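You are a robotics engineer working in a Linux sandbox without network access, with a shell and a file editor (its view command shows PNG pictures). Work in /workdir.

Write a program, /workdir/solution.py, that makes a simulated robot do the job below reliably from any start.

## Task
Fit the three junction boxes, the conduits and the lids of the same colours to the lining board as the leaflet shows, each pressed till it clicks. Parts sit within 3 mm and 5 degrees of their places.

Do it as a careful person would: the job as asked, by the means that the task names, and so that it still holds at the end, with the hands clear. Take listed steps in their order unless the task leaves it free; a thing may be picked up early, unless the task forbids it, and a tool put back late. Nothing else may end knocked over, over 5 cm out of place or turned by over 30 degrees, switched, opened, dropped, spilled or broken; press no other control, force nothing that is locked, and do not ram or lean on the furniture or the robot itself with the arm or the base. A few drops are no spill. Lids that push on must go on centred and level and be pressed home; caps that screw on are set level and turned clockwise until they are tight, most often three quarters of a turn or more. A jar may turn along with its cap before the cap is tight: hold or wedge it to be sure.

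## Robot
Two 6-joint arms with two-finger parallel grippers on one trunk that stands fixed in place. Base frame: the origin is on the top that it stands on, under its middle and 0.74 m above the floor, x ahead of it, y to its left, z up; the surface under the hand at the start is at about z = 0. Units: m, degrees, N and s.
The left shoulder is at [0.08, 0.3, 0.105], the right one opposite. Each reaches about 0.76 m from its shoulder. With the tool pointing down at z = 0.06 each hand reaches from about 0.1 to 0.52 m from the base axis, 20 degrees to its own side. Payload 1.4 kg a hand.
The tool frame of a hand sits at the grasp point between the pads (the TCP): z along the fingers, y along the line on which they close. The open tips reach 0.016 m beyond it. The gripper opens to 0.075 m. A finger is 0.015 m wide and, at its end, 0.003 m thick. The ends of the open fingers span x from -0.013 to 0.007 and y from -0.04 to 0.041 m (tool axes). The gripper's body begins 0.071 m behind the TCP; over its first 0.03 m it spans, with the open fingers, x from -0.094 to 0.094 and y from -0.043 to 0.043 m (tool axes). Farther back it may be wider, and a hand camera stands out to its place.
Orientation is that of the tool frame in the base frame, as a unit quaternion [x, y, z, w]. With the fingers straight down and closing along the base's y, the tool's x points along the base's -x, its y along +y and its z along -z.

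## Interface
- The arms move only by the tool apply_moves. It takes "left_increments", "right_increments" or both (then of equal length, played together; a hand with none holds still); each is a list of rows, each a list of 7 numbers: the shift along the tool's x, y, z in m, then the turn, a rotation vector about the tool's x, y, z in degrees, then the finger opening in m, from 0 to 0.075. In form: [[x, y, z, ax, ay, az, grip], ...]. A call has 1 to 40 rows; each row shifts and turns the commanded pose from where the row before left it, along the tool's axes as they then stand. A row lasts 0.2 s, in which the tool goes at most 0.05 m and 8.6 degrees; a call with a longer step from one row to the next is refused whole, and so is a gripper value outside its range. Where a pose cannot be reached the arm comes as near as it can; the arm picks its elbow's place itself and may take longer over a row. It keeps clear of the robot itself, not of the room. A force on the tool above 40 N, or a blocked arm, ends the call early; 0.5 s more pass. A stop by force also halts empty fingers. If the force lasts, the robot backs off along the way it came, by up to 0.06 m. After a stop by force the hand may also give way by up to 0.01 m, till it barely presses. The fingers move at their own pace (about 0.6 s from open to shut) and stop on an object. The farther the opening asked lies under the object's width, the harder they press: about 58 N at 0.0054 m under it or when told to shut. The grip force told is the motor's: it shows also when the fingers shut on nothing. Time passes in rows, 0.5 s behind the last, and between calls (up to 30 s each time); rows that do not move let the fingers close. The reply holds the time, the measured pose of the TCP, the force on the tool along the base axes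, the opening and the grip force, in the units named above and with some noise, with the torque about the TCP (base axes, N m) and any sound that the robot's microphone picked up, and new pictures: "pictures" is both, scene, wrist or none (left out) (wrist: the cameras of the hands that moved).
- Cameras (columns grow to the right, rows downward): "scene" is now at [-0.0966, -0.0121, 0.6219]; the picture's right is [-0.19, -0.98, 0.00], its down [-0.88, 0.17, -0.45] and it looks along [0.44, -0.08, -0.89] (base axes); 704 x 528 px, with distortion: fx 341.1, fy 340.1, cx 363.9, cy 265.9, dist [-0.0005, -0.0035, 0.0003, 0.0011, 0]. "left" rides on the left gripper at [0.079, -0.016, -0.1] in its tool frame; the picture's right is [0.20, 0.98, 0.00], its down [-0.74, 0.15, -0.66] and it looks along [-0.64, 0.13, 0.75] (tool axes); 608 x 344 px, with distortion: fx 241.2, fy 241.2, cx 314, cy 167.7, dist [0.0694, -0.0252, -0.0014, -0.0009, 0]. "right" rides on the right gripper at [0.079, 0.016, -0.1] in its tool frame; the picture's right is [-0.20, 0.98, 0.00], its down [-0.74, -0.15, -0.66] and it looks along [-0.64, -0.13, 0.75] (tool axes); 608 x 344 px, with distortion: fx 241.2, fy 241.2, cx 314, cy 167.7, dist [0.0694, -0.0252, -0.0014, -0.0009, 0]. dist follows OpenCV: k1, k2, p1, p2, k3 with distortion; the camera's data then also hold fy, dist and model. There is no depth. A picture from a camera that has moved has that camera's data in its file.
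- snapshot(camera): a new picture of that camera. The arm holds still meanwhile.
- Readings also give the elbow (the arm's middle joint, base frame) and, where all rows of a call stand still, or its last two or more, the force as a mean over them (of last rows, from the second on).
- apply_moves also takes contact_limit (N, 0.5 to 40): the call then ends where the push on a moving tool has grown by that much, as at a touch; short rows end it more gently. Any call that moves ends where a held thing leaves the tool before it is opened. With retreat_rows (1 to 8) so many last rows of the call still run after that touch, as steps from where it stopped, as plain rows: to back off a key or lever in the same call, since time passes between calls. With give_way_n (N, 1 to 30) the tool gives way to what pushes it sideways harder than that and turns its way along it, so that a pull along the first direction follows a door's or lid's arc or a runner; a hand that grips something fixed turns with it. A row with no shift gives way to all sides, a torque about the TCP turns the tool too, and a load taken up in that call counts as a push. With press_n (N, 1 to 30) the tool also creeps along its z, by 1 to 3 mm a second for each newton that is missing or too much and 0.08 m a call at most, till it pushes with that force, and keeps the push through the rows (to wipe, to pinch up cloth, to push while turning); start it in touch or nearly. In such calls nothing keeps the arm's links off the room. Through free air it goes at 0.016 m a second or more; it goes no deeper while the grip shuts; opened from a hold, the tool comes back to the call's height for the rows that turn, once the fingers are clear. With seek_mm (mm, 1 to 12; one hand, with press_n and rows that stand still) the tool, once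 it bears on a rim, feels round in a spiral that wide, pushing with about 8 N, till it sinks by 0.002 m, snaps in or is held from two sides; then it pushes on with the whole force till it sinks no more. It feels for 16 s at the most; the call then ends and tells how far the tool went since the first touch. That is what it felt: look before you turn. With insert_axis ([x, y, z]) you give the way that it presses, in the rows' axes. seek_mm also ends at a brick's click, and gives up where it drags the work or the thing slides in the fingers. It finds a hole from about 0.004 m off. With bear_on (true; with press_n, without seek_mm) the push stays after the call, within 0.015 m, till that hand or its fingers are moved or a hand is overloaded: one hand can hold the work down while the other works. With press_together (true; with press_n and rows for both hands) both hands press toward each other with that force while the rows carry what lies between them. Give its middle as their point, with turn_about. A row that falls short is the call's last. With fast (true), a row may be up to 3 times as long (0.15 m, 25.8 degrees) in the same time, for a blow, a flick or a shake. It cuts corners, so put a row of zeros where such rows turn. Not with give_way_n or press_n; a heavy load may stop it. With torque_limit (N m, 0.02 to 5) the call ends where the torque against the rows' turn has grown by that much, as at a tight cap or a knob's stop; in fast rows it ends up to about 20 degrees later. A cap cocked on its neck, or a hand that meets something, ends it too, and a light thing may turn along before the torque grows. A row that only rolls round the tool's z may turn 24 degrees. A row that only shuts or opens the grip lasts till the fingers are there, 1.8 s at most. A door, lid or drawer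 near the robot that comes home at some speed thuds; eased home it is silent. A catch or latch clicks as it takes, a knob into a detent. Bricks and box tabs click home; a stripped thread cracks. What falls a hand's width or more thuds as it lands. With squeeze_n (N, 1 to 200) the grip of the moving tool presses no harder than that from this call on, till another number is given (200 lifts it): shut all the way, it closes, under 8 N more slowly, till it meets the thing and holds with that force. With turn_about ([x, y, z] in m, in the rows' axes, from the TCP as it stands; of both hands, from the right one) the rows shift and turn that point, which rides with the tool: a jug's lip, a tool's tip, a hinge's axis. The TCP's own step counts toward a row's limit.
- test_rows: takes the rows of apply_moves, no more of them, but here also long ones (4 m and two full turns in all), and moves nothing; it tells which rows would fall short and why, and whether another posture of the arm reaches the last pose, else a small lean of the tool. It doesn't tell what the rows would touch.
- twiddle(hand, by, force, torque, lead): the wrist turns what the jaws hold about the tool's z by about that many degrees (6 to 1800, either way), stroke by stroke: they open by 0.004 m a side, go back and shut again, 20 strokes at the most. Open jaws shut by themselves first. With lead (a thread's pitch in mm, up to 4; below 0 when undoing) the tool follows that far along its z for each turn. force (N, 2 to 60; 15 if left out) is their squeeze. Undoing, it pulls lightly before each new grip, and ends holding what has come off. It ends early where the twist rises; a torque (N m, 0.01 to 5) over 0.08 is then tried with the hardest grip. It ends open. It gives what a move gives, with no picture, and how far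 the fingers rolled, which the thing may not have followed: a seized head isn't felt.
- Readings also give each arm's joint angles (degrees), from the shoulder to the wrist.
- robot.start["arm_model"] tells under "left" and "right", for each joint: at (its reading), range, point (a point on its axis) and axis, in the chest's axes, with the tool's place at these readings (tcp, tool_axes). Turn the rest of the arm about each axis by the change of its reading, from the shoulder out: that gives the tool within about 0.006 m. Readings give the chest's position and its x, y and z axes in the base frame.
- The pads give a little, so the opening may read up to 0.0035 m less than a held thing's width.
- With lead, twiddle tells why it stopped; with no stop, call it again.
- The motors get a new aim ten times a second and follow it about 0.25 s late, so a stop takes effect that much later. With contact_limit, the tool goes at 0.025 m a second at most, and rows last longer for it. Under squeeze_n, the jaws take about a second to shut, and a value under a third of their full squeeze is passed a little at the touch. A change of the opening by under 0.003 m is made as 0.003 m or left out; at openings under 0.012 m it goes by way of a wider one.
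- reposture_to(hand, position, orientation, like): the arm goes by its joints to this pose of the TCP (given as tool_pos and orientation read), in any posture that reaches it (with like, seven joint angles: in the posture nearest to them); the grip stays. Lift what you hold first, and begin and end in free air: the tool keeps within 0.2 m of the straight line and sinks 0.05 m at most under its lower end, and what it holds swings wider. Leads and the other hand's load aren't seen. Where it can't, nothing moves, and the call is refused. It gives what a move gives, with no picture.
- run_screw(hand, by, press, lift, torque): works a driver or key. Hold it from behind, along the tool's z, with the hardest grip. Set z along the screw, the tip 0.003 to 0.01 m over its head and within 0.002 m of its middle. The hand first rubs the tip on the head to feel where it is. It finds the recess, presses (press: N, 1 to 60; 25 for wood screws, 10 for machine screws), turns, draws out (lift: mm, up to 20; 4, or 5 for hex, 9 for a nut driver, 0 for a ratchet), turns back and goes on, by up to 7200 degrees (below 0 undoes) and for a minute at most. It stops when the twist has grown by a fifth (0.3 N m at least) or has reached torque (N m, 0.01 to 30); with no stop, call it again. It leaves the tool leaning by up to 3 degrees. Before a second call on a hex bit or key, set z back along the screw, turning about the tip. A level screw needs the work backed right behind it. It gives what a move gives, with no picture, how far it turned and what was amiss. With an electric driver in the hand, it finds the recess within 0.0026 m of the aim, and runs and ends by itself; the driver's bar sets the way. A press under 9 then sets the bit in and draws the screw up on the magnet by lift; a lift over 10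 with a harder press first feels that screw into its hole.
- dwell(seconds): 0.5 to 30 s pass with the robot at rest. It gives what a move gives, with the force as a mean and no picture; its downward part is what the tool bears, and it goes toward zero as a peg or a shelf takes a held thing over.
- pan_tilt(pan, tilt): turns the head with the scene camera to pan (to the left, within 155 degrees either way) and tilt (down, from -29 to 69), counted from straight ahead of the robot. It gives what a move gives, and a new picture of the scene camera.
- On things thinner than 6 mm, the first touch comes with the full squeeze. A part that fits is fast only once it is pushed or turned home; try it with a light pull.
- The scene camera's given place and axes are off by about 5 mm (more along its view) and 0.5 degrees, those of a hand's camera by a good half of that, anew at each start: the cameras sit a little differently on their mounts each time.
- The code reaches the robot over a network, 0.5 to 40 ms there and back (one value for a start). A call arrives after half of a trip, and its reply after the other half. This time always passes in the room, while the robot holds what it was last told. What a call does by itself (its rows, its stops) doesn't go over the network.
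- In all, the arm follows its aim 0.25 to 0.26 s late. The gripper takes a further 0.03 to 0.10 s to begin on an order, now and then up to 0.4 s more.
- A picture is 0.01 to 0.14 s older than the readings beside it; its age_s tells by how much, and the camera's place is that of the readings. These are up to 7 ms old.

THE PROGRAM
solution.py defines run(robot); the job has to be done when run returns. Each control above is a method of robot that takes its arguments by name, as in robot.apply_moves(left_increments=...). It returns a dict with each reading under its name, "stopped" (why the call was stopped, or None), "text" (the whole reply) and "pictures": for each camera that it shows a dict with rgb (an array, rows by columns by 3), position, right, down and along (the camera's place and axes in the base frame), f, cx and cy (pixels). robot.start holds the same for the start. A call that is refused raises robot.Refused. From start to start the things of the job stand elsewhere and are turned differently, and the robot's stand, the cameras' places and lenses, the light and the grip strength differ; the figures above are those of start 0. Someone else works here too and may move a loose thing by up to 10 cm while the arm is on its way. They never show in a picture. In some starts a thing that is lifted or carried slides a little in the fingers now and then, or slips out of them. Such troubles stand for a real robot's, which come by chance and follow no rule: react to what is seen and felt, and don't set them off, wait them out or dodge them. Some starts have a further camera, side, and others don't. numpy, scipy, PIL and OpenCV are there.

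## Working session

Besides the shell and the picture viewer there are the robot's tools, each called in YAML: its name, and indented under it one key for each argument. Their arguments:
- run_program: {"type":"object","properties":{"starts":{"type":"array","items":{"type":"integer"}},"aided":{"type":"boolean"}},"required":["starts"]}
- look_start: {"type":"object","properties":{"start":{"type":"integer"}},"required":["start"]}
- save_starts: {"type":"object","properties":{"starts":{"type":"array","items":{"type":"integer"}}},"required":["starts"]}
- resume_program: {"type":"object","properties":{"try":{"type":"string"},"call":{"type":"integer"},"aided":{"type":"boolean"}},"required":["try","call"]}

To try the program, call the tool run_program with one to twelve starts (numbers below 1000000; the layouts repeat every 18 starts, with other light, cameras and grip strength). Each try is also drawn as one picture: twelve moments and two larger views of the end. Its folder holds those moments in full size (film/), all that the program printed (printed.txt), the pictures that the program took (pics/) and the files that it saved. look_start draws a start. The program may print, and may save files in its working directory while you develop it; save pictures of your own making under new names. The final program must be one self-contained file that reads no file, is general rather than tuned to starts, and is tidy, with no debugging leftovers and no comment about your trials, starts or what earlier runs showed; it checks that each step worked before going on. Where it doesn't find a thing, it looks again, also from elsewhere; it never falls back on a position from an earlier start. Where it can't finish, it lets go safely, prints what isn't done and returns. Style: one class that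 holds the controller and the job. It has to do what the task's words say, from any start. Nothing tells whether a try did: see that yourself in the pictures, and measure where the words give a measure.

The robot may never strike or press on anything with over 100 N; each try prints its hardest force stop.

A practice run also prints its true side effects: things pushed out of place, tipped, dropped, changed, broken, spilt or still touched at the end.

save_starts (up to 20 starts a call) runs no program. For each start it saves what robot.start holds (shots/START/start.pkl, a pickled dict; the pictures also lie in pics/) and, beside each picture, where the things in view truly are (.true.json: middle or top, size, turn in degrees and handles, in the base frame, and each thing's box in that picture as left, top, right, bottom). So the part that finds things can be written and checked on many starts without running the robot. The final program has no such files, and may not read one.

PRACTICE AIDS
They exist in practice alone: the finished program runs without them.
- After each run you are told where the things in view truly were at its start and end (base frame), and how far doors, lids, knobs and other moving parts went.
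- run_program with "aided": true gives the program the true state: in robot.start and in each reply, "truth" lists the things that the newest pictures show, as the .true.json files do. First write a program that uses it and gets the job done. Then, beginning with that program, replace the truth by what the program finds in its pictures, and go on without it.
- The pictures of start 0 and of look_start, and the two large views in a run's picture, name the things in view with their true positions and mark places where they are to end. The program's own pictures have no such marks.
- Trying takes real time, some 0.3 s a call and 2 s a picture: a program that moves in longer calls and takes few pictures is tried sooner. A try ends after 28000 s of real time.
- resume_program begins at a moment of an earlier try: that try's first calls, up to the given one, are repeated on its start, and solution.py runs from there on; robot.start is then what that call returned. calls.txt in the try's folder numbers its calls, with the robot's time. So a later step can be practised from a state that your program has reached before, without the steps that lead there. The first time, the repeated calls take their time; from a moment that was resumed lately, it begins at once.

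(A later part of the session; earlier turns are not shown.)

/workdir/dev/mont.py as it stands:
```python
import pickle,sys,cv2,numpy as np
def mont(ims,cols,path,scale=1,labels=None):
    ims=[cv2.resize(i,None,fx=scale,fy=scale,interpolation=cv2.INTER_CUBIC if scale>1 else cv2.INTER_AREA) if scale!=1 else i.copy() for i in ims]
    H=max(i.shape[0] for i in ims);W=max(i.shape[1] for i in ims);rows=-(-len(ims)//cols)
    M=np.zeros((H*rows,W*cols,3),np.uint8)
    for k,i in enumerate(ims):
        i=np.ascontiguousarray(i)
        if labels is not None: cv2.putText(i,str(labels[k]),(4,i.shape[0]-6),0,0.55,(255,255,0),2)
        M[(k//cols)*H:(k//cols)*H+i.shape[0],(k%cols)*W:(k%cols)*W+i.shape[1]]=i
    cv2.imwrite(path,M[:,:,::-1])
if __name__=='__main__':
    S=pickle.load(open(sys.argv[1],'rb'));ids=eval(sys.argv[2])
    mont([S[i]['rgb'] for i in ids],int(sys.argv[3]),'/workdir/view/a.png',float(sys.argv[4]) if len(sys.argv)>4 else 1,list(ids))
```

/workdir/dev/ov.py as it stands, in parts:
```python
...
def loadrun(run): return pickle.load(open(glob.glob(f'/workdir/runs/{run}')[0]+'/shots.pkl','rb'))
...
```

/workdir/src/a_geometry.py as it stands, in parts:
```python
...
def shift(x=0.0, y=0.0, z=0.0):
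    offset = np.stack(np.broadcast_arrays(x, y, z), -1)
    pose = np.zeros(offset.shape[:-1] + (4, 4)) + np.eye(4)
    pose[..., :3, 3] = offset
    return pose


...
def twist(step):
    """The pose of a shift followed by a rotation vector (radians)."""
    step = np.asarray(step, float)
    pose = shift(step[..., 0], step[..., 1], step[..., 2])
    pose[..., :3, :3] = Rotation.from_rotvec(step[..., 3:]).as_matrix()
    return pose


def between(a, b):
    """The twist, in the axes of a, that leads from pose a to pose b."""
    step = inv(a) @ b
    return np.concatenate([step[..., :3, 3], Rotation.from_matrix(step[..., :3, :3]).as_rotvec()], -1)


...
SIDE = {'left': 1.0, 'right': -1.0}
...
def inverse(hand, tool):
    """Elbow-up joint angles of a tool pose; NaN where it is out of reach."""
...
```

```bash
cd /workdir; cat src/g_plan.py src/h_handle.py dev/final_tail.py dev/z_dev.py dev/r3.py; cat dev/sumlog.sh
```

```text
    # ------------------------------------------------------------ planning

    def seat(self, part):
        return self.board.pose @ part.seat

    @staticmethod
    def backed_off(tool, distance):
        """The tool moved as nearly upward as it can with a part between its fingers."""
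        up = np.array([0, 0, 1]) - tool[..., 2:3, 1] * tool[..., :3, 1]
        return shift(*np.moveaxis(distance * up / norm(up)[..., None], -1, 0)) @ tool

    def rate(self, hand, part, site, grasps, force=0):
        """For each grasp of a part: what it costs to hold or press the part so at this site, and which of its like turns is best."""
        tools = site @ part.alike[:, None] @ grasps
        stack = self.joints_for(hand, np.array([self.backed_off(tools, lift) for lift in (0, 0.006, 0.02, part.hover)]))
        pressing = self.pushing(hand, stack[0], grasps, force)
        spare, cost = np.minimum(slack(stack).min(0), slack(pressing) + 4), np.full(tools.shape[:2], np.inf)
        able = spare > 2
        if able.any():
            room = self.room(hand, stack[:, able], part.width + 0.005, self.standing(part))
            _, shoulder, elbow, pitch, side, _ = stack[0, able].T
            lean = 180 - shoulder - elbow - pitch
            cost[able] = (2 * ramp(-spare[able], -12, -2) ** 2 + ((lean - 10) / 30) ** 2 + (side / 30) ** 2 + 2 * ramp(-elbow, -75, -35) ** 2
                          + 4 * ramp(-room[1:].min(0), -0.01, 0) ** 2 + np.interp(room.min(0), (-0.012, -0.002, 0.001), (50, 10, 0))
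                          + 20 * ramp(-fold_room(hand, pressing[able]), -0.03, 0.02) ** 2 * (force > 0))
        cost += (grasps[:, 0, 3] / 0.04) ** 2 * (part.kind == 'conduit')
        return SimpleNamespace(site=site, cost=cost.min(0), turn=part.alike[cost.argmin(0)])

    def free_sites(self, part):
        """Poses on the table between the arms where a part can be put down to be taken anew."""
        headings = np.arange(0, 360, 45) if part.kind == 'box' else np.arange(0, 180, 45) if part.kind == 'conduit' else [0]
        x, y = np.mgrid[0.1:0.5:0.02, -0.5:0.51:0.05].reshape(2, -1)
        sites = (shift(x, y, part.rest)[:, None] @ rz(headings))
        things = self.standing(part)
        points = move(shift(z=0.001) @ sites, part.model.points[::len(part.model.points) // 60])
        free = clearance(things, points, 0, table=False).min(1)
        order = np.argsort(abs(y) - 8 * free)
        chosen = []
        for index in order[free[order] > 0.012]:
            if len(chosen) < 4 and all(np.hypot(x[index] - x[other], y[index] - y[other]) > 0.08 for other in chosen):
                chosen.append(index)
        return sites[chosen].reshape(-1, 4, 4)

    def plan(self, part, favourite=None):
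        """The cheapest way to carry a part to its seat, or to a site from where that goes better; grasps that failed cost more."""
        def best_carry(source, target):
            costs = {hand: source[hand].cost + target[hand].cost for hand in SIDE}
            hand = min(SIDE, key=lambda hand: costs[hand].min())
            index = costs[hand].argmin()
            return SimpleNamespace(cost=costs[hand][index], hand=hand, grasp=part.grasps[index], turn=source[hand].turn[index],
                                   target=target[hand].site @ target[hand].turn[index], final=target is seat)

        here = {hand: self.rate(hand, part, part.pose, part.grasps) for hand in SIDE}
        seat = {hand: self.rate(hand, part, self.seat(part), part.grasps, 22) for hand in SIDE}
        if favourite:
            here[favourite].cost -= 1.5
        for failed in part.failures:
            distance, angle = apart(failed.grasp, part.grasps)
            here[failed.hand].cost += 0.7 * len(part.failures) * ramp(-angle - 1000 * distance, -50, 0)
        best = best_carry(here, seat)
        if best.cost > min(seat[hand].cost.min() for hand in SIDE) + min(here[hand].cost.min() for hand in SIDE) + 3:
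            for site in self.free_sites(part):
                there = {hand: self.rate(hand, part, site, part.grasps) for hand in SIDE}
                carry = best_carry(here, there)
                carry.cost += best_carry(there, seat).cost + 1.5
                best = min(best, carry, key=lambda carry: carry.cost)
        if best.cost > 40:
            raise Setback('no hand can take it there')
        part.plans.append(best)
        return best

    # ------------------------------------------------------------ handling

    def held_pose(self, part):
        return self.tool_pose(part.holder) @ inv(part.grasp)

    def opening_for(self, hand, part, tool):
        """An opening that leaves the fingers as far from the part as from its neighbours."""
        joints = self.joints_for(hand, np.array([self.backed_off(tool, lift) for lift in (0.006, 0.02, part.hover)]))
        room = self.room(hand, joints, part.width, self.standing(part)).min()
        return part.width + np.clip(np.nan_to_num(room), 0.005, 0.018)

    def inspect(self, hand, part, **options):
        """Look at a loose part with the hand's camera."""
        if not self.sight(self.take_picture(hand), part, **options):
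            part.pose = None
            raise Setback('it is not where it was seen')

    def approach(self, part):
        """Look down on a part with the hand that suits it, and measure its pose; returns the plan for carrying it."""
        carry, conduit = self.plan(part), part.kind == 'conduit'
        for _ in range(3):
            hand = carry.hand
            self.take_up(hand)
            self.opening[hand] = WIDEST
            self.travel(hand, self.vantage(hand, part, part.pose @ carry.turn @ carry.grasp))
            self.inspect(hand, part, guesses=part.guesses, by_end=conduit)
            carry = self.plan(part, hand)
            if carry.hand == hand:
                part.doubt = np.minimum(part.doubt, spread((0.3, 4, 2) if conduit else 4, 3))
                return carry
        raise Setback('neither hand suits it')

    def hover(self, hand, part, grip):
        """Stand exactly over a part, and see last of all that it is still there."""
        self.opening[hand] = self.opening_for(hand, part, part.pose @ grip)
        self.travel(hand, self.joints_for(hand, self.backed_off(part.pose @ grip, part.hover)))
        self.inspect(hand, part)
        for _ in range(3):
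            above = self.backed_off(part.pose @ grip, part.hover)
            self.settle(hand, above)
            self.inspect(hand, part)
            if apart(above, self.backed_off(part.pose @ grip, part.hover))[0] < 0.003:
                return
        raise Setback('it does not stay in one place')

    def pick_up(self, part, carry):
        hand = carry.hand
        self.hover(hand, part, carry.turn @ carry.grasp)
        tool, opening = part.pose @ carry.turn @ carry.grasp, self.opening[hand]
        if not self.reach(hand, tool):
            raise Setback('the fingers met something')
        self.set_fingers(hand, 0)
        if not self.holds(hand, part):
            self.set_fingers(hand, opening)
            part.pose = None
            raise Setback('the fingers missed it')
        part.holder = hand
        part.grasp = part.taken = carry.grasp @ twist(between(tool, self.tool_pose(hand)) * (1, 0, 1, 0, 1, 0))
        self.glide(hand, shift(z=0.8 * part.hover) @ self.tool_pose(hand))

    def holds(self, hand, part):
        return abs(self.reply[hand + '_finger_gap'] - part.width + 0.001) < 0.004

    def line_up(self, hand, part, pose):
        """Bring a held part exactly to a pose over the board, looking at both."""
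        for _ in range(4):
            picture = self.take_picture(hand)
            if not self.holds(hand, part) or not self.sight_load(picture, part):
                raise Setback('it is not seen in the hand')
            self.sight(picture, self.board)
            for box in self.parts[:3]:
                if box.fitted and apart(box.pose, pose)[0] < 0.17:
                    self.sight(picture, box)
            miss = between(pose, self.held_pose(part))
            if norm(miss[:2]) < 0.0012 and abs(miss[2]) < 0.004 and np.degrees(norm(miss[3:])) < 1:
                return
            self.settle(hand, pose @ part.grasp)

    def feel_in(self, part, seat, reach):
        """Circle a part under a light push at the height where it may get caught, so that it drops in."""
        time, phase = np.linspace(0, 1, 22), np.arange(22) * 2 * np.pi / 7
        swell = np.minimum(np.minimum(1, 0.3 + 2 * time), 4 * (1 - time))
        x, y = reach * swell * np.array(part.sway)[:, None] * (np.cos(phase), np.sin(phase))
        self.bear_down(part, seat @ shift(x, y, part.catch - 0.002) @ rz(2 * swell * np.sin(0.7 * phase)), 3, 1.2 * swell)

    def over_seat(self, part):
        return self.held_pose(part)[2, 3] - self.seat(part)[2, 3]

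    def press(self, part, seat):
        """Push a part down harder and harder, rocking it at last, till it clicks. Without a click, try it with a light pull."""
        still = np.array([seat] * 6)
        rocking = seat @ twist(np.outer(0.05 * np.sin(np.linspace(0, 2 * np.pi, 13)), np.r_[0, 0, 0, part.grasp[:3, 1]]))
        self.bear_down(part, shift(z=np.linspace(part.catch - 0.003, 0, 6)) @ seat, 4, 0.5)
        for force, poses in (*product((8, 12, 16, 20, 25), [still]), *product((25, 30, 35), [rocking])):
            self.bear_down(part, poses, force, np.linspace(1, 0, len(poses)))
            if self.clicked:
                break
            if self.over_seat(part) > min(0.005, 0.6 * part.catch):
                return False
        else:
            self.bear_down(part, shift(z=0.004) @ still, -4, np.linspace(1, 0, 6))
            if self.over_seat(part) > 0.005:
                raise Setback('it does not click home')
        self.bear_down(part, still[:3], 1, 0)
        return True

    def let_go(self, hand, part):
        tool = self.tool_pose(hand)
        part.pose, part.holder = self.held_pose(part), None
        self.set_fingers(hand, self.opening_for(hand, part, tool))
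        self.glide(hand, self.backed_off(self.tool_pose(hand), part.hover))

    def set_down(self, hand, part, site):
        self.travel(hand, self.joints_for(hand, shift(z=0.03) @ site @ part.grasp))
        if not self.holds(hand, part):
            raise Setback('it slipped out of the hand')
        self.sight_load(self.take_picture(hand), part)
        self.settle(hand, shift(z=0.016) @ site @ part.grasp)
        self.glide(hand, shift(z=-0.004) @ site @ part.grasp, step=0.004)
        self.let_go(hand, part)
        part.pose, part.doubt = site, ON_TABLE

    def mind_overhang(self, hand, part):
        """A conduit that got caught has swivelled in the fingers: it sticks out farther than was thought at the end that rose."""
        slope = self.held_pose(part)[2, 0]
        if self.sight_load(self.take_picture(hand), part):
            back = shift(-0.003 * np.clip((self.held_pose(part)[2, 0] - slope) / 0.05, -1, 1))
            part.grasp, part.taken = back @ part.grasp, back @ part.taken

    def insert(self, hand, part, seat):
        x, y, z = self.board.pose[:3, :3] @ part.gate
        self.travel(hand, self.joints_for(hand, shift(x, y, z + 0.012) @ seat @ part.grasp))
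        for reach in (1, 1.4, 1.8):
            self.line_up(hand, part, shift(x, y, z) @ seat)
            self.clicked = False
            self.glide(hand, *shift((x, 0), (y, 0), part.catch + np.array([0.006, -0.001])) @ seat @ part.grasp, step=0.004)
            self.feel_in(part, seat, reach)
            if self.press(part, seat):
                self.let_go(hand, part)
                return
            self.glide(hand, shift(x, y, z + 0.004) @ seat @ part.grasp)
            if part.kind == 'conduit':
                self.mind_overhang(hand, part)
        raise Setback('it does not go in')

    def check(self, hand, part, seat):
        """See that a part which has been let go sits in its place."""
        for again in (False, True):
            part.pose, part.doubt = seat, spread((2, 2, 2), (2, 2, 2))
            if again:
                self.travel(hand, self.vantage(hand, part, seat @ part.grasp))
            picture = self.take_picture(hand)
            self.sight(picture, self.board)
            if self.sight(picture, part, part.guesses):
                distance, angle = apart(seat, part.pose)
                if distance < 0.003 and angle < 5:
                    part.pose, part.doubt, part.fitted = seat, spread(0.5, 0.5), True
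                    return
        raise Setback('it does not sit in its place')

    def fit(self, part):
        """Carry a part to its seat, by way of the table if it has to be taken anew, and press it home."""
        for _ in range(4):
            carry = self.approach(part)
            self.pick_up(part, carry)
            if carry.final:
                self.insert(carry.hand, part, carry.target)
                self.check(carry.hand, part, carry.target)
                return
            self.set_down(carry.hand, part, carry.target)
        raise Setback('no grasp takes it to its seat')

    # ------------------------------------------------------------ the whole job

    def free_hands(self):
        """Draw the hands up, and put down on the table whatever they hold."""
        for hand in set(SIDE) - self.parked:
            part = self.load(hand)
            if part is not None and not self.holds(hand, part):
                part.pose = part.holder = None
            if self.load(hand) is None:
                self.set_fingers(hand, max(self.opening[hand], self.reply[hand + '_finger_gap'] + 0.005))
            above = self.backed_off(self.tool_pose(hand), 0.04)
            if above[2, 3] < 0.16 and slack(self.joints_for(hand, above)) > -3:
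                self.glide(hand, above)
            if self.load(hand) is not None:
                options = [self.rate(hand, part, site, part.grasp[None]) for site in (*self.free_sites(part), part.pose)]
                best = min(options, key=lambda option: option.cost[0] + 5 * (option is options[-1]))
                self.set_down(hand, part, best.site @ best.turn[0])

    @staticmethod
    def note(part, setback):
        print(f'{part.name}: {setback}')

    def persist(self, part):
        """Fit a part; after each setback, clear the hands and survey the table anew."""
        for attempt in range(8):
            try:
                if attempt:
                    self.free_hands()
                if attempt or self.board.pose is None:
                    self.survey()
                if part.pose is None:
                    self.search(part)
                self.fit(part)
                return True
            except Setback as setback:
                self.note(part, setback)
                part.failures += part.plans[-1:]
        return False

    def stand_down(self):
        """End with empty hands, folded away; a part that can be carried nowhere is lowered where it is."""
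        for _ in range(2):
            try:
                self.free_hands()
                self.park()
                return
            except Setback:
                for part in filter(None, map(self.load, SIDE)):
                    below = shift(z=part.rest - self.held_pose(part)[2, 3]) @ self.tool_pose(part.holder)
                    self.glide(part.holder, below, contact_limit=8)
                    self.let_go(part.holder, part)

    def work(self):
        for part in self.parts:
            if not self.persist(part):
                break
        self.stand_down()
        left = [part.name for part in self.parts if not part.fitted]
        print('Not done: ' + ', '.join(left) if left else 'All parts are fitted.')


def run(robot):
    Fitter(robot).work()

# ---- dev logging
import pickle,time
np.set_printoptions(precision=2,suppress=True,linewidth=200)
_log=open('log.txt','w');T0=time.time()
def log(*a): print(*a,file=_log,flush=True)
def xyz(T): return np.r_[T[:3,3]*1000,Rotation.from_matrix(T[:3,:3]).as_euler('xyz',degrees=True)].round(1)
class Spy:
    def __init__(s,r): s.r=r;s.start=r.start;s.n=0;s.shot=None;s.F=[];s.np=0
    def __getattr__(s,k):
        def f(**kw):
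            s.n+=1;r=getattr(s.r,k)(**kw)
            if k=='snapshot': s.shot=r['pictures'][kw['camera']];s.truth=r.get('truth');s.np+=1
            else:
                ex={a:b for a,b in r.items() if a not in s.start and a!='truth' and 'joints allow' not in a and 'mean' not in a and 'stop' not in a}
                if kw.get('left_increments') or kw.get('right_increments'): s.last=[r[h+'_force'] for h in SIDE if h+'_increments' in kw][0];s.F.append(s.last)
                if ex or r['stopped']: log('   #%d'%s.n,k,{a:b for a,b in kw.items() if 'incr' not in a and a!='pictures'},'STOP' if r['stopped'] else '',r['stopped'] or '',ex)
            return r
        return f
class Dev(Fitter):
    shots=[]
    def take_picture(s,camera):
        p=super().take_picture(camera);p.id=len(s.shots)
        s.shots.append(dict(shot={k:v for k,v in s.robot.shot.items() if k!='rgb'},jpg=cv2.imencode('.png',s.robot.shot['rgb'])[1],camera=camera,call=s.robot.n,truth=s.robot.truth,state=s.state(),notes=[]))
        return p
    def state(s):
        import copy
        return copy.deepcopy(dict(things={t.name:{k:v for k,v in vars(t).items() if k in('pose','doubt','holder','grasp','taken','fitted','failures')} for t in [s.board,s.rack,s.leaflet]+s.parts},
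            me={k:getattr(s,k) for k in('error','doubt','last_place','mount','fingers','calibrated','parked','opening','aim')},reply={k:v for k,v in s.reply.items() if k not in('pictures','truth')}))
    def sight(s,p,t,*a,**k):
        before=t.pose;c=p.pose;LAST.clear();r=super().sight(p,t,*a,**k)
        f=max(LAST,key=lambda f:f.fit) if LAST else None
        log('  pic%d #%d sight'%(p.id,s.robot.n),t.name,r,'fit',' '.join('%.2f'%x.fit for x in LAST),f and f.count,'moved',xyz(inv(before)@t.pose),'cam',xyz(inv(c)@p.pose))
        s.shots[p.id]['notes'].append((t.name,f and f.pose,r));return r
    def sight_load(s,p,t):
        g=t.taken;LAST.clear();r=super().sight_load(p,t)
        f=min(LAST,key=lambda f:sum(apart(f.pose,s.fingers[p.camera]@inv(t.grasp)))) if r else max(LAST,key=lambda f:f.fit)
        log('  pic%d load'%p.id,r,'fit %.2f'%f.fit,len(LAST),'in tool',xyz(inv(t.grasp)@g));s.shots[p.id]['notes'].append((t.name,f.pose,r));return r
    def sight_fingers(s,p):
        LAST.clear();r=super().sight_fingers(p);f=max(LAST,key=lambda f:f.fit);log('  pic%d fingers fit %.2f'%(p.id,f.fit),f.count,xyz(s.mount[p.camera]@s.fingers[p.camera]));s.shots[p.id]['notes'].append(('fingers',f.pose,r));return r
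    def settle(s,h,T,*a,**k):
        n=s.robot.n;super().settle(h,T,*a,**k);log('  settle',s.robot.n-n,'err',xyz(shift(*(s.tool_pose(h)-T)[:3,3]))[:3],'%.2f'%apart(s.tool_pose(h),T)[1])
    def glide(s,h,*a,**k):
        T=a[-1];r=super().glide(h,*a,**k);log('  #%d glide'%s.robot.n,r,'err',xyz(shift(*(s.tool_pose(h)-T)[:3,3]))[:3],'%.2f'%apart(s.tool_pose(h),T)[1],'F',s.reply[h+'_force']);return r
    def off(s,p,T=None):
        T=s.held_pose(p) if T is None else T
        return xyz(inv(s.seat(p))@T@inv(min(p.alike,key=lambda A:apart(s.seat(p)@A,T)[1])))
    def bear_down(s,p,poses,force,shake):
        r=super().bear_down(p,poses,force,shake)
        log('  #%d bear'%s.robot.n,force,r,'CLICK'*s.clicked,s.off(p),'F',s.reply[p.holder+'_force']);return r
    def reach(s,h,T):
        r=super().reach(h,T);log('  #%d reach'%s.robot.n,r,'err',xyz(shift(*(s.tool_pose(h)-T)[:3,3]))[:3],'F',s.reply[h+'_force']);return r
    def note(s,p,e): log('SETBACK #%d'%s.robot.n,p.name,e);print('SETBACK #%d'%s.robot.n,p.name,e)
    def vantage(s,h,p,T):
        q=super().vantage(h,p,T);log('  vantage',(q-s.joints_for(h,T)).round(0));return q
    def set_fingers(s,h,o):
        super().set_fingers(h,o);log('  #%d fingers'%s.robot.n,round(o,4),s.reply[h+'_finger_gap'],s.reply[h+'_grip_force'])
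    def plan(s,p,*a):
        t=time.time();c=super().plan(p,*a);q=s.joints_for(c.hand,p.pose@c.turn@c.grasp)
        log(' plan',p.name,c.hand,'final' if c.final else 'stage %s'%xyz(c.target),'cost %.1f'%c.cost,'q',q.round(0),'->',s.joints_for(c.hand,c.target@c.grasp).round(0),'%.1fs'%(time.time()-t));return c
    def check(s,h,p,T):
        super().check(h,p,T);log(' CHECK',p.name,'t',s.reply['t'],'real %.0f'%(time.time()-T0))
    def save(s): pickle.dump(s.shots,open('shots.pkl','wb'))
LAST=[];_track=track
def track(*a,**k):
    r=_track(*a,**k);LAST.append(r);return r
def restore(F,path,pic):
    st=pickle.load(open('/workdir/runs/'+path+'/shots.pkl','rb'))[pic]['state']
    for t in [F.board,F.rack,F.leaflet]+F.parts: vars(t).update(st['things'][t.name])
    vars(F).update(st['me'])
def resumed(robot,run,pic):
    st=pickle.load(open('/workdir/shots/13/start.pkl','rb'))
    S=Spy(robot);S.start=st;F=Dev(S);restore(F,run,pic);F.reply=dict(F.reply,**{k:v for k,v in pickle.load(open('/workdir/runs/'+run+'/shots.pkl','rb'))[pic]['state']['reply'].items()});return F
def run(robot):
    F=Dev(Spy(robot))
    try: F.work()
    finally: F.save()
#!/bin/bash
# per run: setbacks, stops, retries, click forces
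for d in /workdir/runs/$1_start*; do echo "== $(basename $d) $(grep CHECK $d/log.txt | wc -l) checks, $(grep CHECK $d/log.txt | tail -1 | sed 's/.* t /t /')  clicks at: $(awk '/bear 3 /{n++; c=0} /bear/&&/CLICK/&&!c{printf "%s ",$3; c=1} /CHECK/{if(n>1)printf "(%d tries) ",n; if(!c)printf "NONE "; n=0}' $d/log.txt)"; grep -n "SETBACK\|STOP\|heard': '[^s]" $d/log.txt | sed 's/  */ /g; s/; the commanded.*//' | cut -c1-170 | head -${2:-8}; done
```

```bash
cd /workdir; ./mk r3; cat dev/t73.py; cat dev/lib.py; sed -n 1,60p dev/ov.py; cat dev/sub.py
```

```text
# heights and tilts of all logged carries with the present travel()
from ov import *
import multiprocessing as mp
def one(run):
    S=loadrun(run);res=[]
    for i in range(1,len(S)):
        held=[n for n,t in S[i]['state']['things'].items() if t.get('holder')]
        if not held or S[i-1]['state']['things'][held[0]]['holder']: continue
        F,p=rebuild(S,i-1);h=p.camera;q0=F.joints(h)
        F,p=rebuild(S,i);t=named(F,held[0]);q1=F.joints(h);out={}
        q0=F.joints_for(h,shift(z=-0.2*t.hover)@F.tool_pose(h,q0))
        F.joints=lambda hand:q0;F.aim[h]=forward(h,q0)
        def play(hand,poses,**k):
            Q=inverse(hand,np.array(poses));P=F.tool_pose(hand,Q)@inv(t.grasp);n=len(Q)
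            out.update(z=1000*move(P,t.model.corners)[...,2].min(1).max(),tilt=np.degrees(np.arccos(P[:,2,2].min()) if t.kind!='conduit' else np.arcsin(abs(P[:,2,0]).max())),room=1000*F.room(hand,Q[n//5:n-n//5],t.width,F.standing(),t).min(),n=n);return True
        F.play=play;t0=time.time();F.travel(h,q1);del F.joints,F.play
        res.append((run,i,t.kind,out['z'],out['tilt'],out['room'],out['n'],time.time()-t0))
    return res
if __name__=='__main__':
    runs=[os.path.basename(d) for d in sorted(glob.glob('/workdir/runs/029_*')+glob.glob('/workdir/runs/030_*'))]
    R=sum(mp.Pool(2).map(one,runs,1),[]);np.set_printoptions(precision=1)
    for k in('box','conduit','lid'):
        D=np.array([r[3:] for r in R if r[2]==k]);print(k,len(D));print(np.percentile(D,[0,10,50,90,100],axis=0).T)
    print([r[:2] for r in R if r[3]>200])
import glob,pickle,sys,time,os
_src=''.join(open(f).read() for f in sorted(glob.glob('/workdir/src/[a-y]_*.py')))
open('/tmp/all_src.py','w').write(_src)
exec(compile(_src,'/tmp/all_src.py','exec'))
from mont import mont
np.set_printoptions(precision=4,suppress=True,linewidth=170)
def survey(s): return pickle.load(open(glob.glob(f'/workdir/runs/01[01]_start{s}/shots.pkl')[0],'rb'))
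def draw(rgb,p,scene,scale=2,im=None,col=(255,0,255)):
    if im is None: im=cv2.resize(rgb,None,fx=scale,fy=scale,interpolation=cv2.INTER_CUBIC)
    e=visible_edges(p,scene,most=9000)
    if e is not None:
        for u in e.pixels:
            x,y=np.round((u+0.5)*scale-0.5).astype(int);im[y:y+2,x:x+2]=col
    return im
def xyz(T): return np.r_[T[:3,3]*1000,Rotation.from_matrix(T[:3,:3]).as_euler('xyz',degrees=True)].round(1)
import json
def truth(s):
    out={}
    for f in glob.glob(f'/workdir/shots/{s%18}/pics/*.true.json'):
        for t in json.load(open(f))['things']: out[(t['name'],tuple(t['centre']))]=t
    if s>=18 and s<36:
        for sh in survey(s):
            T=sh['truth'];T=T['things'] if isinstance(T,dict) else T
            for t in T or []:
                if not any(k[0]==t['name'] and np.allclose(k[1],t['centre'],atol=0.005) for k in out): out[(t['name'],tuple(t['centre']))]=t
    return list(out.values())
from lib import *
import types
def loadrun(run): return pickle.load(open(glob.glob(f'/workdir/runs/{run}')[0]+'/shots.pkl','rb'))
_F=None
def rebuild(S,i,cls=None):
    global _F
    s=S[i];st=s['state']
    if _F is None: _F=Fitter(SimpleNamespace(start=pickle.load(open('/workdir/shots/0/start.pkl','rb'))))
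    import copy;st=copy.deepcopy(st);F=_F
    for t in [F.board,F.rack,F.leaflet]+F.parts: vars(t).update(st['things'][t.name])
    vars(F).update(st['me']);F.reply=st['reply']
    for c in F.error:
        if len(F.error[c])==21: F.error[c]=np.insert(F.error[c],[9]*3,0);F.doubt[c]=np.insert(np.insert(F.doubt[c],[9]*3,0,0),[9]*3,0,1)
    rgb=cv2.imdecode(s['jpg'],1);p=prepare(dict(s['shot'],rgb=rgb),s['camera']);p.given=F.reading(p.camera)@F.mount[p.camera] if p.camera in SIDE else p.given;p.pose=F.camera_pose(p.camera,p.given,F.error[p.camera]);p.rgb=rgb
    return F,p
def named(F,n): return next(t for t in [F.board,F.rack,F.leaflet]+F.parts if t.name==n)
def overlay(S,i,scale=2):
    F,p=rebuild(S,i);im=cv2.resize(p.rgb,None,fx=scale,fy=scale,interpolation=cv2.INTER_CUBIC)
    for name,T,ok in S[i]['notes']:
        if T is None: continue
        if name=='fingers': sc=[(finger_model(round(1000*F.reply[p.camera+'_finger_gap'])),T)]
        else: t=named(F,name);sc=[(t.model,T)]+F.scene(p,t)
        draw(p.rgb,p,sc,scale,im,(255,0,255) if ok else (255,255,0))
    return im
if __name__=='__main__':
    S=loadrun(sys.argv[1]);ids=eval(sys.argv[2]);sc=float(sys.argv[4]) if len(sys.argv)>4 else 1.5
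    mont([overlay(S,i,sc) for i in ids],int(sys.argv[3]),'/workdir/view/a.png',1,list(ids))
def sub(f,a,b,n=1):
    s=open('/workdir/src/'+f).read()
    assert s.count(a)>=1,(f,a)
    open('/workdir/src/'+f,'w').write(s.replace(a,b) if n==0 else s.replace(a,b,n))
def cut(f,a,b,new):
    s=open('/workdir/src/'+f).read();i=s.index(a);j=s.index(b,i+1) if b else len(s)
    open('/workdir/src/'+f,'w').write(s[:i]+new+s[j:])
```

run_program:
  starts: [54,55]
  aided: true

```text
start 54: the program crashed; ended at 25 s after 15 calls; force stops 0; side effects: none; picture: runs/031_start54/film.png
truly, at the start (base frame, m): junction box middle [0.555, -0.403, 0.027], turned 74.0 degrees; box lid middle [0.406, -0.584, 0.014], turned 58.0 degrees; junction box middle [0.344, -0.439, 0.027], turned 38.0 degrees; box lid middle [0.203, -0.387, 0.014], turned 101.0 degrees; junction box middle [0.462, -0.375, 0.027], turned 82.0 degrees; box lid middle [0.087, -0.473, 0.014], turned -53.0 degrees; long conduit middle [0.277, 0.281, 0.019], turned 180.0 degrees; medium conduit middle [0.297, 0.361, 0.01], turned 178.0 degrees; short conduit middle [0.418, 0.158, 0.01], turned -179.0 degrees; insulating tape middle [0.71, 0.4, 0.01], turned -90.0 degrees; leaflet middle [0.572, -0.085, 0.133], turned -96.0 degrees
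truly, at the end (base frame, m): junction box middle [0.555, -0.403, 0.027], turned 74.0 degrees; box lid middle [0.406, -0.584, 0.014], turned 58.0 degrees; junction box middle [0.344, -0.439, 0.027], turned 38.0 degrees; box lid middle [0.203, -0.387, 0.014], turned 101.0 degrees; junction box middle [0.462, -0.375, 0.027], turned 82.0 degrees; box lid middle [0.087, -0.473, 0.014], turned -53.0 degrees; long conduit middle [0.277, 0.281, 0.019], turned 180.0 degrees; medium conduit middle [0.297, 0.361, 0.01], turned 178.0 degrees; short conduit middle [0.418, 0.158, 0.01], turned -179.0 degrees
Traceback (most recent call last):
  File "solution.py", line 1507, in run
    try: F.work()
         ~~~~~~^^
  File "solution.py", line 1427, in work
    if not self.persist(part):
           ~~~~~~~~~~~~^^^^^^
  File "solution.py", line 1402, in persist
    self.survey()
    ~~~~~~~~~~~^^
  File "solution.py", line 808, in survey
    self.find_parts(pictures)
    ~~~~~~~~~~~~~~~^^^^^^^^^^
  File "solution.py", line 833, in find_parts
    self.find_coloured(pictures, part)
    ~~~~~~~~~~~~~~~~~~^^^^^^^^^^^^^^^^
  File "solution.py", line 901, in find_coloured
    evidence = (own - 1 + np.maximum(own, unclear)) * (1 - self.hidden(pictures, resample, claimed + self.arms(pictures)))
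                                                                                                     ~~~~~~~~~^^^^^^^^^^
  File "solution.py", line 688, in arms
    for model, pose in zip(LINKS, links(hand, self.joints(hand)))]
                                              ~~~~~~~~~~~^^^^^^
  File "solution.py", line 656, in joints
    return inverse(hand, self.reading(hand))
                         ~~~~~~~~~~~~^^^^^^
  File "solution.py", line 652, in reading
    turned = Rotation.from_quat(self.reply[hand + '_orientation']).as_rotvec()
                                ~~~~~~~~~~^^^^^^^^^^^^^^^^^^^^^^^
KeyError: 'left_orientation'

start 55: the program crashed; ended at 25 s after 15 calls; force stops 0; side effects: none; picture: runs/031_start55/film.png
truly, at the start (base frame, m): junction box middle [0.284, -0.375, 0.027], turned -162.0 degrees; box lid middle [0.15, -0.426, 0.014], turned -17.0 degrees; junction box middle [0.549, -0.406, 0.027], turned -130.0 degrees; box lid middle [0.198, -0.556, 0.014], turned -36.0 degrees; junction box middle [0.41, -0.445, 0.027], turned 3.0 degrees; box lid middle [0.312, -0.6, 0.014], turned -82.0 degrees; long conduit middle [0.36, 0.306, 0.022], turned 0.0 degrees; medium conduit middle [0.36, 0.244, 0.022], turned 0.0 degrees; short conduit middle [0.433, 0.145, 0.012], turned 144.0 degrees; insulating tape middle [0.71, 0.4, 0.01], turned -90.0 degrees; leaflet middle [0.614, -0.051, 0.133], turned -99.0 degrees
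truly, at the end (base frame, m): junction box middle [0.284, -0.375, 0.027], turned -162.0 degrees; box lid middle [0.15, -0.426, 0.014], turned -17.0 degrees; junction box middle [0.549, -0.406, 0.027], turned -130.0 degrees; box lid middle [0.198, -0.556, 0.014], turned -36.0 degrees; junction box middle [0.41, -0.445, 0.027], turned 3.0 degrees; box lid middle [0.312, -0.6, 0.014], turned -82.0 degrees; long conduit middle [0.36, 0.306, 0.022], turned 0.0 degrees; medium conduit middle [0.36, 0.244, 0.022], turned 0.0 degrees; short conduit middle [0.433, 0.145, 0.012], turned 144.0 degrees
Traceback (most recent call last):
  File "solution.py", line 1507, in run
    try: F.work()
         ~~~~~~^^
  File "solution.py", line 1427, in work
    if not self.persist(part):
           ~~~~~~~~~~~~^^^^^^
  File "solution.py", line 1402, in persist
    self.survey()
    ~~~~~~~~~~~^^
  File "solution.py", line 808, in survey
    self.find_parts(pictures)
    ~~~~~~~~~~~~~~~^^^^^^^^^^
  File "solution.py", line 833, in find_parts
    self.find_coloured(pictures, part)
    ~~~~~~~~~~~~~~~~~~^^^^^^^^^^^^^^^^
  File "solution.py", line 901, in find_coloured
    evidence = (own - 1 + np.maximum(own, unclear)) * (1 - self.hidden(pictures, resample, claimed + self.arms(pictures)))
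                                                                                                     ~~~~~~~~~^^^^^^^^^^
  File "solution.py", line 688, in arms
    for model, pose in zip(LINKS, links(hand, self.joints(hand)))]
                                              ~~~~~~~~~~~^^^^^^
  File "solution.py", line 656, in joints
    return inverse(hand, self.reading(hand))
                         ~~~~~~~~~~~~^^^^^^
  File "solution.py", line 652, in reading
    turned = Rotation.from_quat(self.reply[hand + '_orientation']).as_rotvec()
                                ~~~~~~~~~~^^^^^^^^^^^^^^^^^^^^^^^
KeyError: 'left_orientation'
```

```bash
cd /workdir/dev; cat > t74.py <<'E'
from ov import *
R=[]
for d in sorted(glob.glob('/workdir/runs/030_*'))[:6]:
    S=loadrun(os.path.basename(d))
    for i,s in enumerate(S):
        h=s['camera']
        if h not in SIDE: continue
        st=s['state'];r=st['reply'];sh=s['shot']
        T=twist(np.r_[r[h+'_tool_pos'],Rotation.from_quat(r[h+'_orientation']).as_rotvec()])@st['me']['mount'][h]
        A=np.array([sh['right'],sh['down'],sh['along']]).T;u,_,v=np.linalg.svd(A);G=shift(*sh['position']);G[:3,:3]=u@v
        e=between(T,G);R.append(np.r_[e[:3]*1000,np.degrees(e[3:])])
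        if len(R) in(1,20): print(sh,r[h+'_tool_pos'],r[h+'_orientation'])
R=np.array(R);print(np.percentile(R,[0,1,10,50,90,99,100],axis=0).round(2))
E
OMP_NUM_THREADS=1 python3 t74.py; cat t61.py; head -30 ../runs/031_start54/calls.txt | cut -c1-200
```

```text
{'position': array([ 0.1962, -0.0216,  0.2425]), 'right': array([-0.7672,  0.6365,  0.0791]), 'down': array([0.3585, 0.3233, 0.8758]), 'along': array([ 0.5318,  0.7002, -0.4762]), 'f': 241.2, 'cx': 314.0, 'cy': 167.7, 'fy': 241.2, 'dist': array([ 0.0694, -0.0252, -0.0014, -0.0009,  0.    ]), 'model': 'radial', 'age_s': 0.025} [0.2619, 0.0673, 0.1765] [-0.5, 0.847, 0.096, 0.154]
{'position': array([0.141 , 0.1596, 0.2618]), 'right': array([-0.0919,  0.9855, -0.1428]), 'down': array([0.6691, 0.1674, 0.724 ]), 'along': array([ 0.7374, -0.0291, -0.6748]), 'f': 241.2, 'cx': 314.0, 'cy': 167.7, 'fy': 241.2, 'dist': array([ 0.0694, -0.0252, -0.0014, -0.0009,  0.    ]), 'model': 'radial', 'age_s': 0.021} [0.2326, 0.1553, 0.1714] [0.052, 0.995, -0.062, 0.061]
[[-1.74 -2.33 -2.26 -0.22 -0.16 -0.19]
 [-1.54 -1.57 -1.49 -0.19 -0.12 -0.15]
 [-0.91 -0.8  -0.78 -0.11 -0.07 -0.1 ]
 [-0.07 -0.09 -0.07 -0.02  0.01 -0.03]
 [ 1.52  0.55  0.57  0.09  0.1   0.06]
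 [ 2.35  1.7   1.5   0.18  0.18  0.13]
 [ 2.75  2.07  1.93  0.2   0.21  0.15]]
# line-up error against truth, for the last line-up picture of each insertion
from ov import *
import multiprocessing as mp
def true_board(F):
    x,y=F.board.pose[:2,3];h=np.degrees(np.arctan2(F.board.pose[1,0],F.board.pose[0,0]))
    return shift(round((x-0.025)/0.05)*0.05+0.025,round(y/0.05)*0.05,0.04)@rz(round(h/90)*90)
def cases(run):
    S=loadrun(run);out=[]
    for i,s in enumerate(S):
        if not s['truth']: continue
        held=[n for n,t in s['state']['things'].items() if t.get('holder')]
        if not held or 'board' not in [n[0] for n in s['notes']]: continue
        nxt=S[i+1] if i+1<len(S) else None
        if nxt and any(t.get('holder') for t in nxt['state']['things'].values()) and nxt['call']-s['call']<5: continue
        out.append((i,held[0]))
    return S,out
def err(F,t,s):
    H=F.held_pose(t);mid=t.model.corners.min(0)/2+t.model.corners.max(0)/2
    c=move(true_board(F)@inv(F.board.pose)@H,mid)[0]
    key={'lid':'box lid','box':'junction box','conduit':t.name}[t.kind]
    tr=min([x for x in s['truth'] if x['name']==key],key=lambda x:norm(np.array(x['centre'])-c))
    e=(np.array(tr['centre'])-c)*1000
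    return (true_board(F)@t.seat)[:3,:3].T@e
def one(run):
    S,cs=cases(run);res=[]
    for i,name in cs:
        F,p=rebuild(S,i);t=named(F,name)
        try:
            F.sight_load(p,t);F.sight(p,F.board);e0=err(F,t,S[i])
            n=0
            for b in F.parts[:3]:
                if b.fitted and apart(b.pose,F.seat(t))[0]<0.2: n+=F.sight(p,b)
            e1=err(F,t,S[i])
        except ValueError: continue
        res.append((run,i,name,e0,e1,n))
    return res
if __name__=='__main__':
    runs=[os.path.basename(d) for d in sorted(glob.glob('/workdir/runs/029_*')+glob.glob('/workdir/runs/030_*'))]
    R=sum(mp.Pool(2).map(one,runs,1),[]);pickle.dump(R,open('/tmp/t61.pkl','wb'))
    np.set_printoptions(precision=1)
    for kind in('box','conduit','lid'):
        r=[x for x in R if kind in x[2]]
        for k in(3,4):
            E=np.array([x[k] for x in r]);print(kind,len(r),'rms',np.sqrt((E**2).mean(0)),'max',abs(E).max(0),'mean',E.mean(0))
    for x in R:
        if max(norm(x[3][:2]),norm(x[4][:2]))>2.2: print(*x)
1 2.2 s apply_moves
2 6.9 s apply_moves
3 9.2 s apply_moves
4 11.8 s apply_moves
5 14.9 s apply_moves
6 17.2 s apply_moves
7 18.8 s pan_tilt
8 19.8 s dwell
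9 19.8 s snapshot
10 21.8 s pan_tilt
11 22.8 s dwell
12 22.8 s snapshot
13 24.3 s pan_tilt
14 25.3 s dwell
15 25.3 s snapshot
```

```bash
cd /workdir/dev; cat > t74.py <<'E'
from ov import *
np.set_printoptions(precision=2)
for d in sorted(glob.glob('/workdir/runs/030_*'))[2:3]:
    S=loadrun(os.path.basename(d))
    for i,s in enumerate(S):
        h=s['camera']
        if h not in SIDE: continue
        st=s['state'];r=st['reply'];sh=s['shot']
        Tt=twist(np.r_[r[h+'_tool_pos'],Rotation.from_quat(r[h+'_orientation']).as_rotvec()]);T=Tt@st['me']['mount'][h]
        A=np.array([sh['right'],sh['down'],sh['along']]).T;u,_,v=np.linalg.svd(A);G=shift(*sh['position']);G[:3,:3]=u@v
        e=between(T,G);print(i,h,s['call'],(G-T)[:3,3]*1000,e[:3]*1000,np.degrees(e[3:]),inverse(h,Tt).round(0),[n for n,t in st['things'].items() if t.get('holder')])
E
OMP_NUM_THREADS=1 python3 t74.py | head -50
```

```text
3 right 18 [-0.48 -1.33  0.09] [-0.59 -0.65 -1.11] [ 0.11 -0.   -0.02] [56. 20. 68. 79.  0.  0.] []
4 right 20 [-0.19 -1.9  -0.07] [-0.6  -1.25 -1.32] [ 0.07  0.07 -0.05] [51.  0. 93. 78.  0. 27.] []
5 right 22 [-0.48 -0.38 -0.08] [-0.27 -0.35 -0.43] [ 0.14  0.03 -0.09] [ 59.  26.  61.  76.   1. -35.] []
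6 right 24 [-0.43 -0.5  -0.15] [-0.38 -0.46 -0.32] [ 0.12 -0.02 -0.09] [25.  8. 96. 68.  1.  2.] []
7 right 26 [-0.15 -0.76 -0.37] [-0.71 -0.48 -0.04] [ 0.02  0.01 -0.07] [ 25.   7. 105.  59.   1.   2.] []
8 right 34 [ 1.21 -2.39 -0.11] [ 0.09 -1.81 -1.98] [ 0.06  0.09 -0.07] [85. 28. 80. 64.  6. 45.] ['orange box']
9 left 45 [-0.62  0.01  0.16] [-0.26 -0.21 -0.54] [-0.1   0.02 -0.01] [-36. -15. 104.  76.  -0.  -0.] []
10 left 47 [-0.37 -0.28  0.47] [-0.38  0.08 -0.53] [-0.05  0.01  0.03] [-45.   6.  87.  79.  -2.  26.] []
11 left 49 [-0.94  0.16  0.02] [-0.51 -0.47 -0.65] [-0.09 -0.01  0.08] [-24. -15. 106.  78.  -0. -30.] []
12 left 51 [-1.04  1.44 -0.03] [-1.69 -0.41 -0.37] [-0.14  0.13  0.02] [-81. -14. 115.  74.  -8. -56.] []
13 left 53 [-0.91  1.39 -0.15] [-1.56 -0.51 -0.3 ] [-0.16  0.02 -0.  ] [-81. -13. 123.  65.  -8. -57.] []
14 left 61 [-0.93  0.63  0.21] [-0.83 -0.36 -0.7 ] [-0.13 -0.02 -0.04] [-23. -14. 119.  72.  -8. -70.] ['orange box']
15 left 65 [-0.75  0.73  0.18] [-0.64 -0.42 -0.73] [-0.13  0.04 -0.06] [-23. -14. 121.  70.  -8. -70.] ['orange box']
16 left 77 [-1.06  0.95  0.13] [-0.91 -0.64 -0.9 ] [-0.18  0.09 -0.06] [-23. -13. 118.  72.  -9. -70.] []
17 right 83 [ 1.55  0.58 -0.08] [ 1.65 -0.13  0.03] [-0.05  0.01 -0.09] [-19.  -0. 110.  70.   1. -41.] []
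18 right 85 [ 1.86  0.32 -0.08] [1.86 0.05 0.31] [ 0.02 -0.01 -0.13] [-16.  -6. 119.  61.  -4. -45.] []
19 right 92 [-0.3   0.59 -0.39] [ 0.46 -0.62 -0.06] [-0.03 -0.03 -0.16] [ 52.  13.  92.  69.  -5. -56.] ['blue box']
20 right 96 [ 0.08  0.   -0.28] [ 0.01 -0.16  0.24] [ 0.04  0.04 -0.09] [ 53.  13.  94.  67.  -7. -57.] ['blue box']
21 right 99 [ 0.37  0.15 -0.18] [0.23 0.05 0.37] [ 0.04  0.02 -0.03] [ 52.  13.  94.  66.  -7. -56.] ['blue box']
22 right 111 [-0.    0.23 -0.24] [ 0.2  -0.24  0.11] [ 0.01 -0.03 -0.08] [ 52.  13.  92.  69.  -7. -56.] []
23 right 113 [-0.44 -0.65 -0.  ] [-0.41 -0.5  -0.44] [ 0.13  0.04 -0.1 ] [ 65.  -9. 119.  70.   0. -29.] []
24 right 115 [-0.65 -0.69 -0.43] [-0.39 -0.88 -0.38] [ 0.05 -0.06 -0.12] [ 69. -18. 127.  63.  -3. -33.] []
25 right 122 [ 1.15 -3.06 -0.3 ] [ 0.48 -2.33 -2.26] [-0.02  0.03 -0.11] [ 81. -14. 129.  59.   6.  49.] ['green box']
26 right 129 [-0.83 -1.17  0.16] [-0.6  -1.08 -0.76] [ 0.09  0.03 -0.11] [ 69.   2. 111.  78.   6. -27.] []
27 right 131 [-0.09 -0.82 -0.16] [-0.69 -0.33 -0.35] [ 0.08 -0.03 -0.13] [ 78. -23. 130.  58.  -8. -37.] []
28 right 139 [ 0.22 -0.   -0.45] [ 0.01 -0.26  0.43] [ 0.    0.05 -0.06] [ 40.  30.  67.  69.  -9. -43.] ['green box']
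29 right 142 [ 0.14  0.1  -0.36] [ 0.1  -0.25  0.29] [ 0.08  0.05 -0.11] [ 40.  30.  71.  65. -11. -43.] ['green box']
30 right 154 [ 0.63 -0.01 -0.19] [0.13 0.15 0.62] [ 0.14  0.02 -0.12] [ 40.  29.  69.  67. -11. -43.] []
31 left 160 [-0.3  -0.03  0.33] [-0.   -0.02 -0.45] [-0.08  0.03 -0.02] [ 14.  16.  95.  70.  -1. -19.] []
32 left 162 [-0.27 -0.24  0.12] [-0.2  -0.12 -0.3 ] [-0.12  0.08  0.05] [ 14.  12. 102.  59.  -3. -18.] []
33 left 168 [-0.13  0.34  0.39] [ 0.25  0.28 -0.38] [-0.06  0.06 -0.03] [-46.  27.  71.  68.  -3.  44.] ['short conduit']
34 left 172 [-0.25 -0.08  0.36] [-0.11  0.06 -0.42] [-0.07  0.07  0.07] [-46.  29.  72.  67.  -4.  44.] ['short conduit']
35 left 175 [-0.25  0.07  0.05] [ 0.1  -0.12 -0.22] [-0.08  0.03 -0.02] [-46.  28.  73.  66.  -3.  44.] ['short conduit']
36 left 179 [-0.46 -0.2   0.51] [-0.23 -0.   -0.67] [-0.1  -0.02 -0.05] [-46.  28.  72.  67.  -3.  44.] ['short conduit']
37 left 190 [-0.28 -0.08  0.18] [-0.08 -0.08 -0.32] [-0.08  0.08  0.04] [-45.  27.  73.  67.  -4.  43.] []
38 left 192 [-0.43  0.18  0.18] [ 0.25 -0.25 -0.36] [-0.18  0.    0.02] [ 25.  16.  98.  76.   4. -28.] []
39 left 194 [-0.17  0.01  0.15] [ 0.03 -0.   -0.22] [-0.07 -0.02  0.03] [ 25.  16.  98.  61.  -4. -28.] []
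40 left 203 [-1.29  0.89 -0.2 ] [-1.16 -0.7  -0.82] [-0.21  0.15 -0.01] [-53.  -3. 108.  62.   1. -41.] ['medium conduit']
41 left 206 [-1.38  0.75  0.1 ] [-1.24 -0.4  -0.89] [-0.1   0.05  0.07] [-52.  -2. 111.  60.   0. -42.] ['medium conduit']
42 left 214 [-0.97  0.64  0.04] [-0.85 -0.38 -0.7 ] [-0.12  0.02  0.03] [-54.  -4. 110.  61.   1. -40.] []
43 left 216 [-0.13 -0.31  0.02] [-0.28 -0.11 -0.15] [-0.08  0.1  -0.02] [ 32.  15.  99.  70.  13. -35.] []
44 left 218 [-0.37  0.08  0.05] [ 0.14 -0.2  -0.29] [-0.09 -0.02  0.04] [ 28.  15.  98.  55.   4. -33.] []
45 left 224 [-0.86  1.1  -0.12] [-0.7  -0.78 -0.94] [-0.18  0.14 -0.01] [-31.  14.  89.  64.  -3. -63.] ['long conduit']
46 left 227 [-1.    0.79 -0.33] [-0.91 -0.76 -0.57] [-0.22 -0.01  0.04] [-31.  16.  90.  63.  -2. -62.] ['long conduit']
47 left 235 [-0.97  0.86  0.23] [-0.8  -0.36 -0.99] [-0.12  0.01 -0.01] [-32.  14.  92.  62.  -2. -62.] []
48 right 241 [2.32 0.03 1.17] [ 2.51 -0.51  0.43] [ 0.1  -0.05 -0.12] [-18.  14.  96.  30.  13. -67.] []
49 right 243 [ 0.44 -0.07 -0.77] [-0.15 -0.69  0.55] [ 0.13  0.07 -0.05] [-11.  18. 101.  20.  10.   7.] []
50 right 251 [-0.34 -1.24 -0.7 ] [-0.39 -0.79 -1.17] [ 0.15 -0.05 -0.05] [69. 38. 57. 42.  4.  1.] ['orange lid']
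51 right 255 [-0.11 -1.59 -0.52] [-0.69 -0.61 -1.4 ] [ 0.05  0.09 -0.  ] [69. 38. 60. 40.  5.  1.] ['orange lid']
52 right 259 [ 0.17 -1.1  -1.05] [-0.83 -1.04 -0.76] [ 0.03  0.12 -0.06] [69. 38. 60. 40.  4.  0.] ['orange lid']
```

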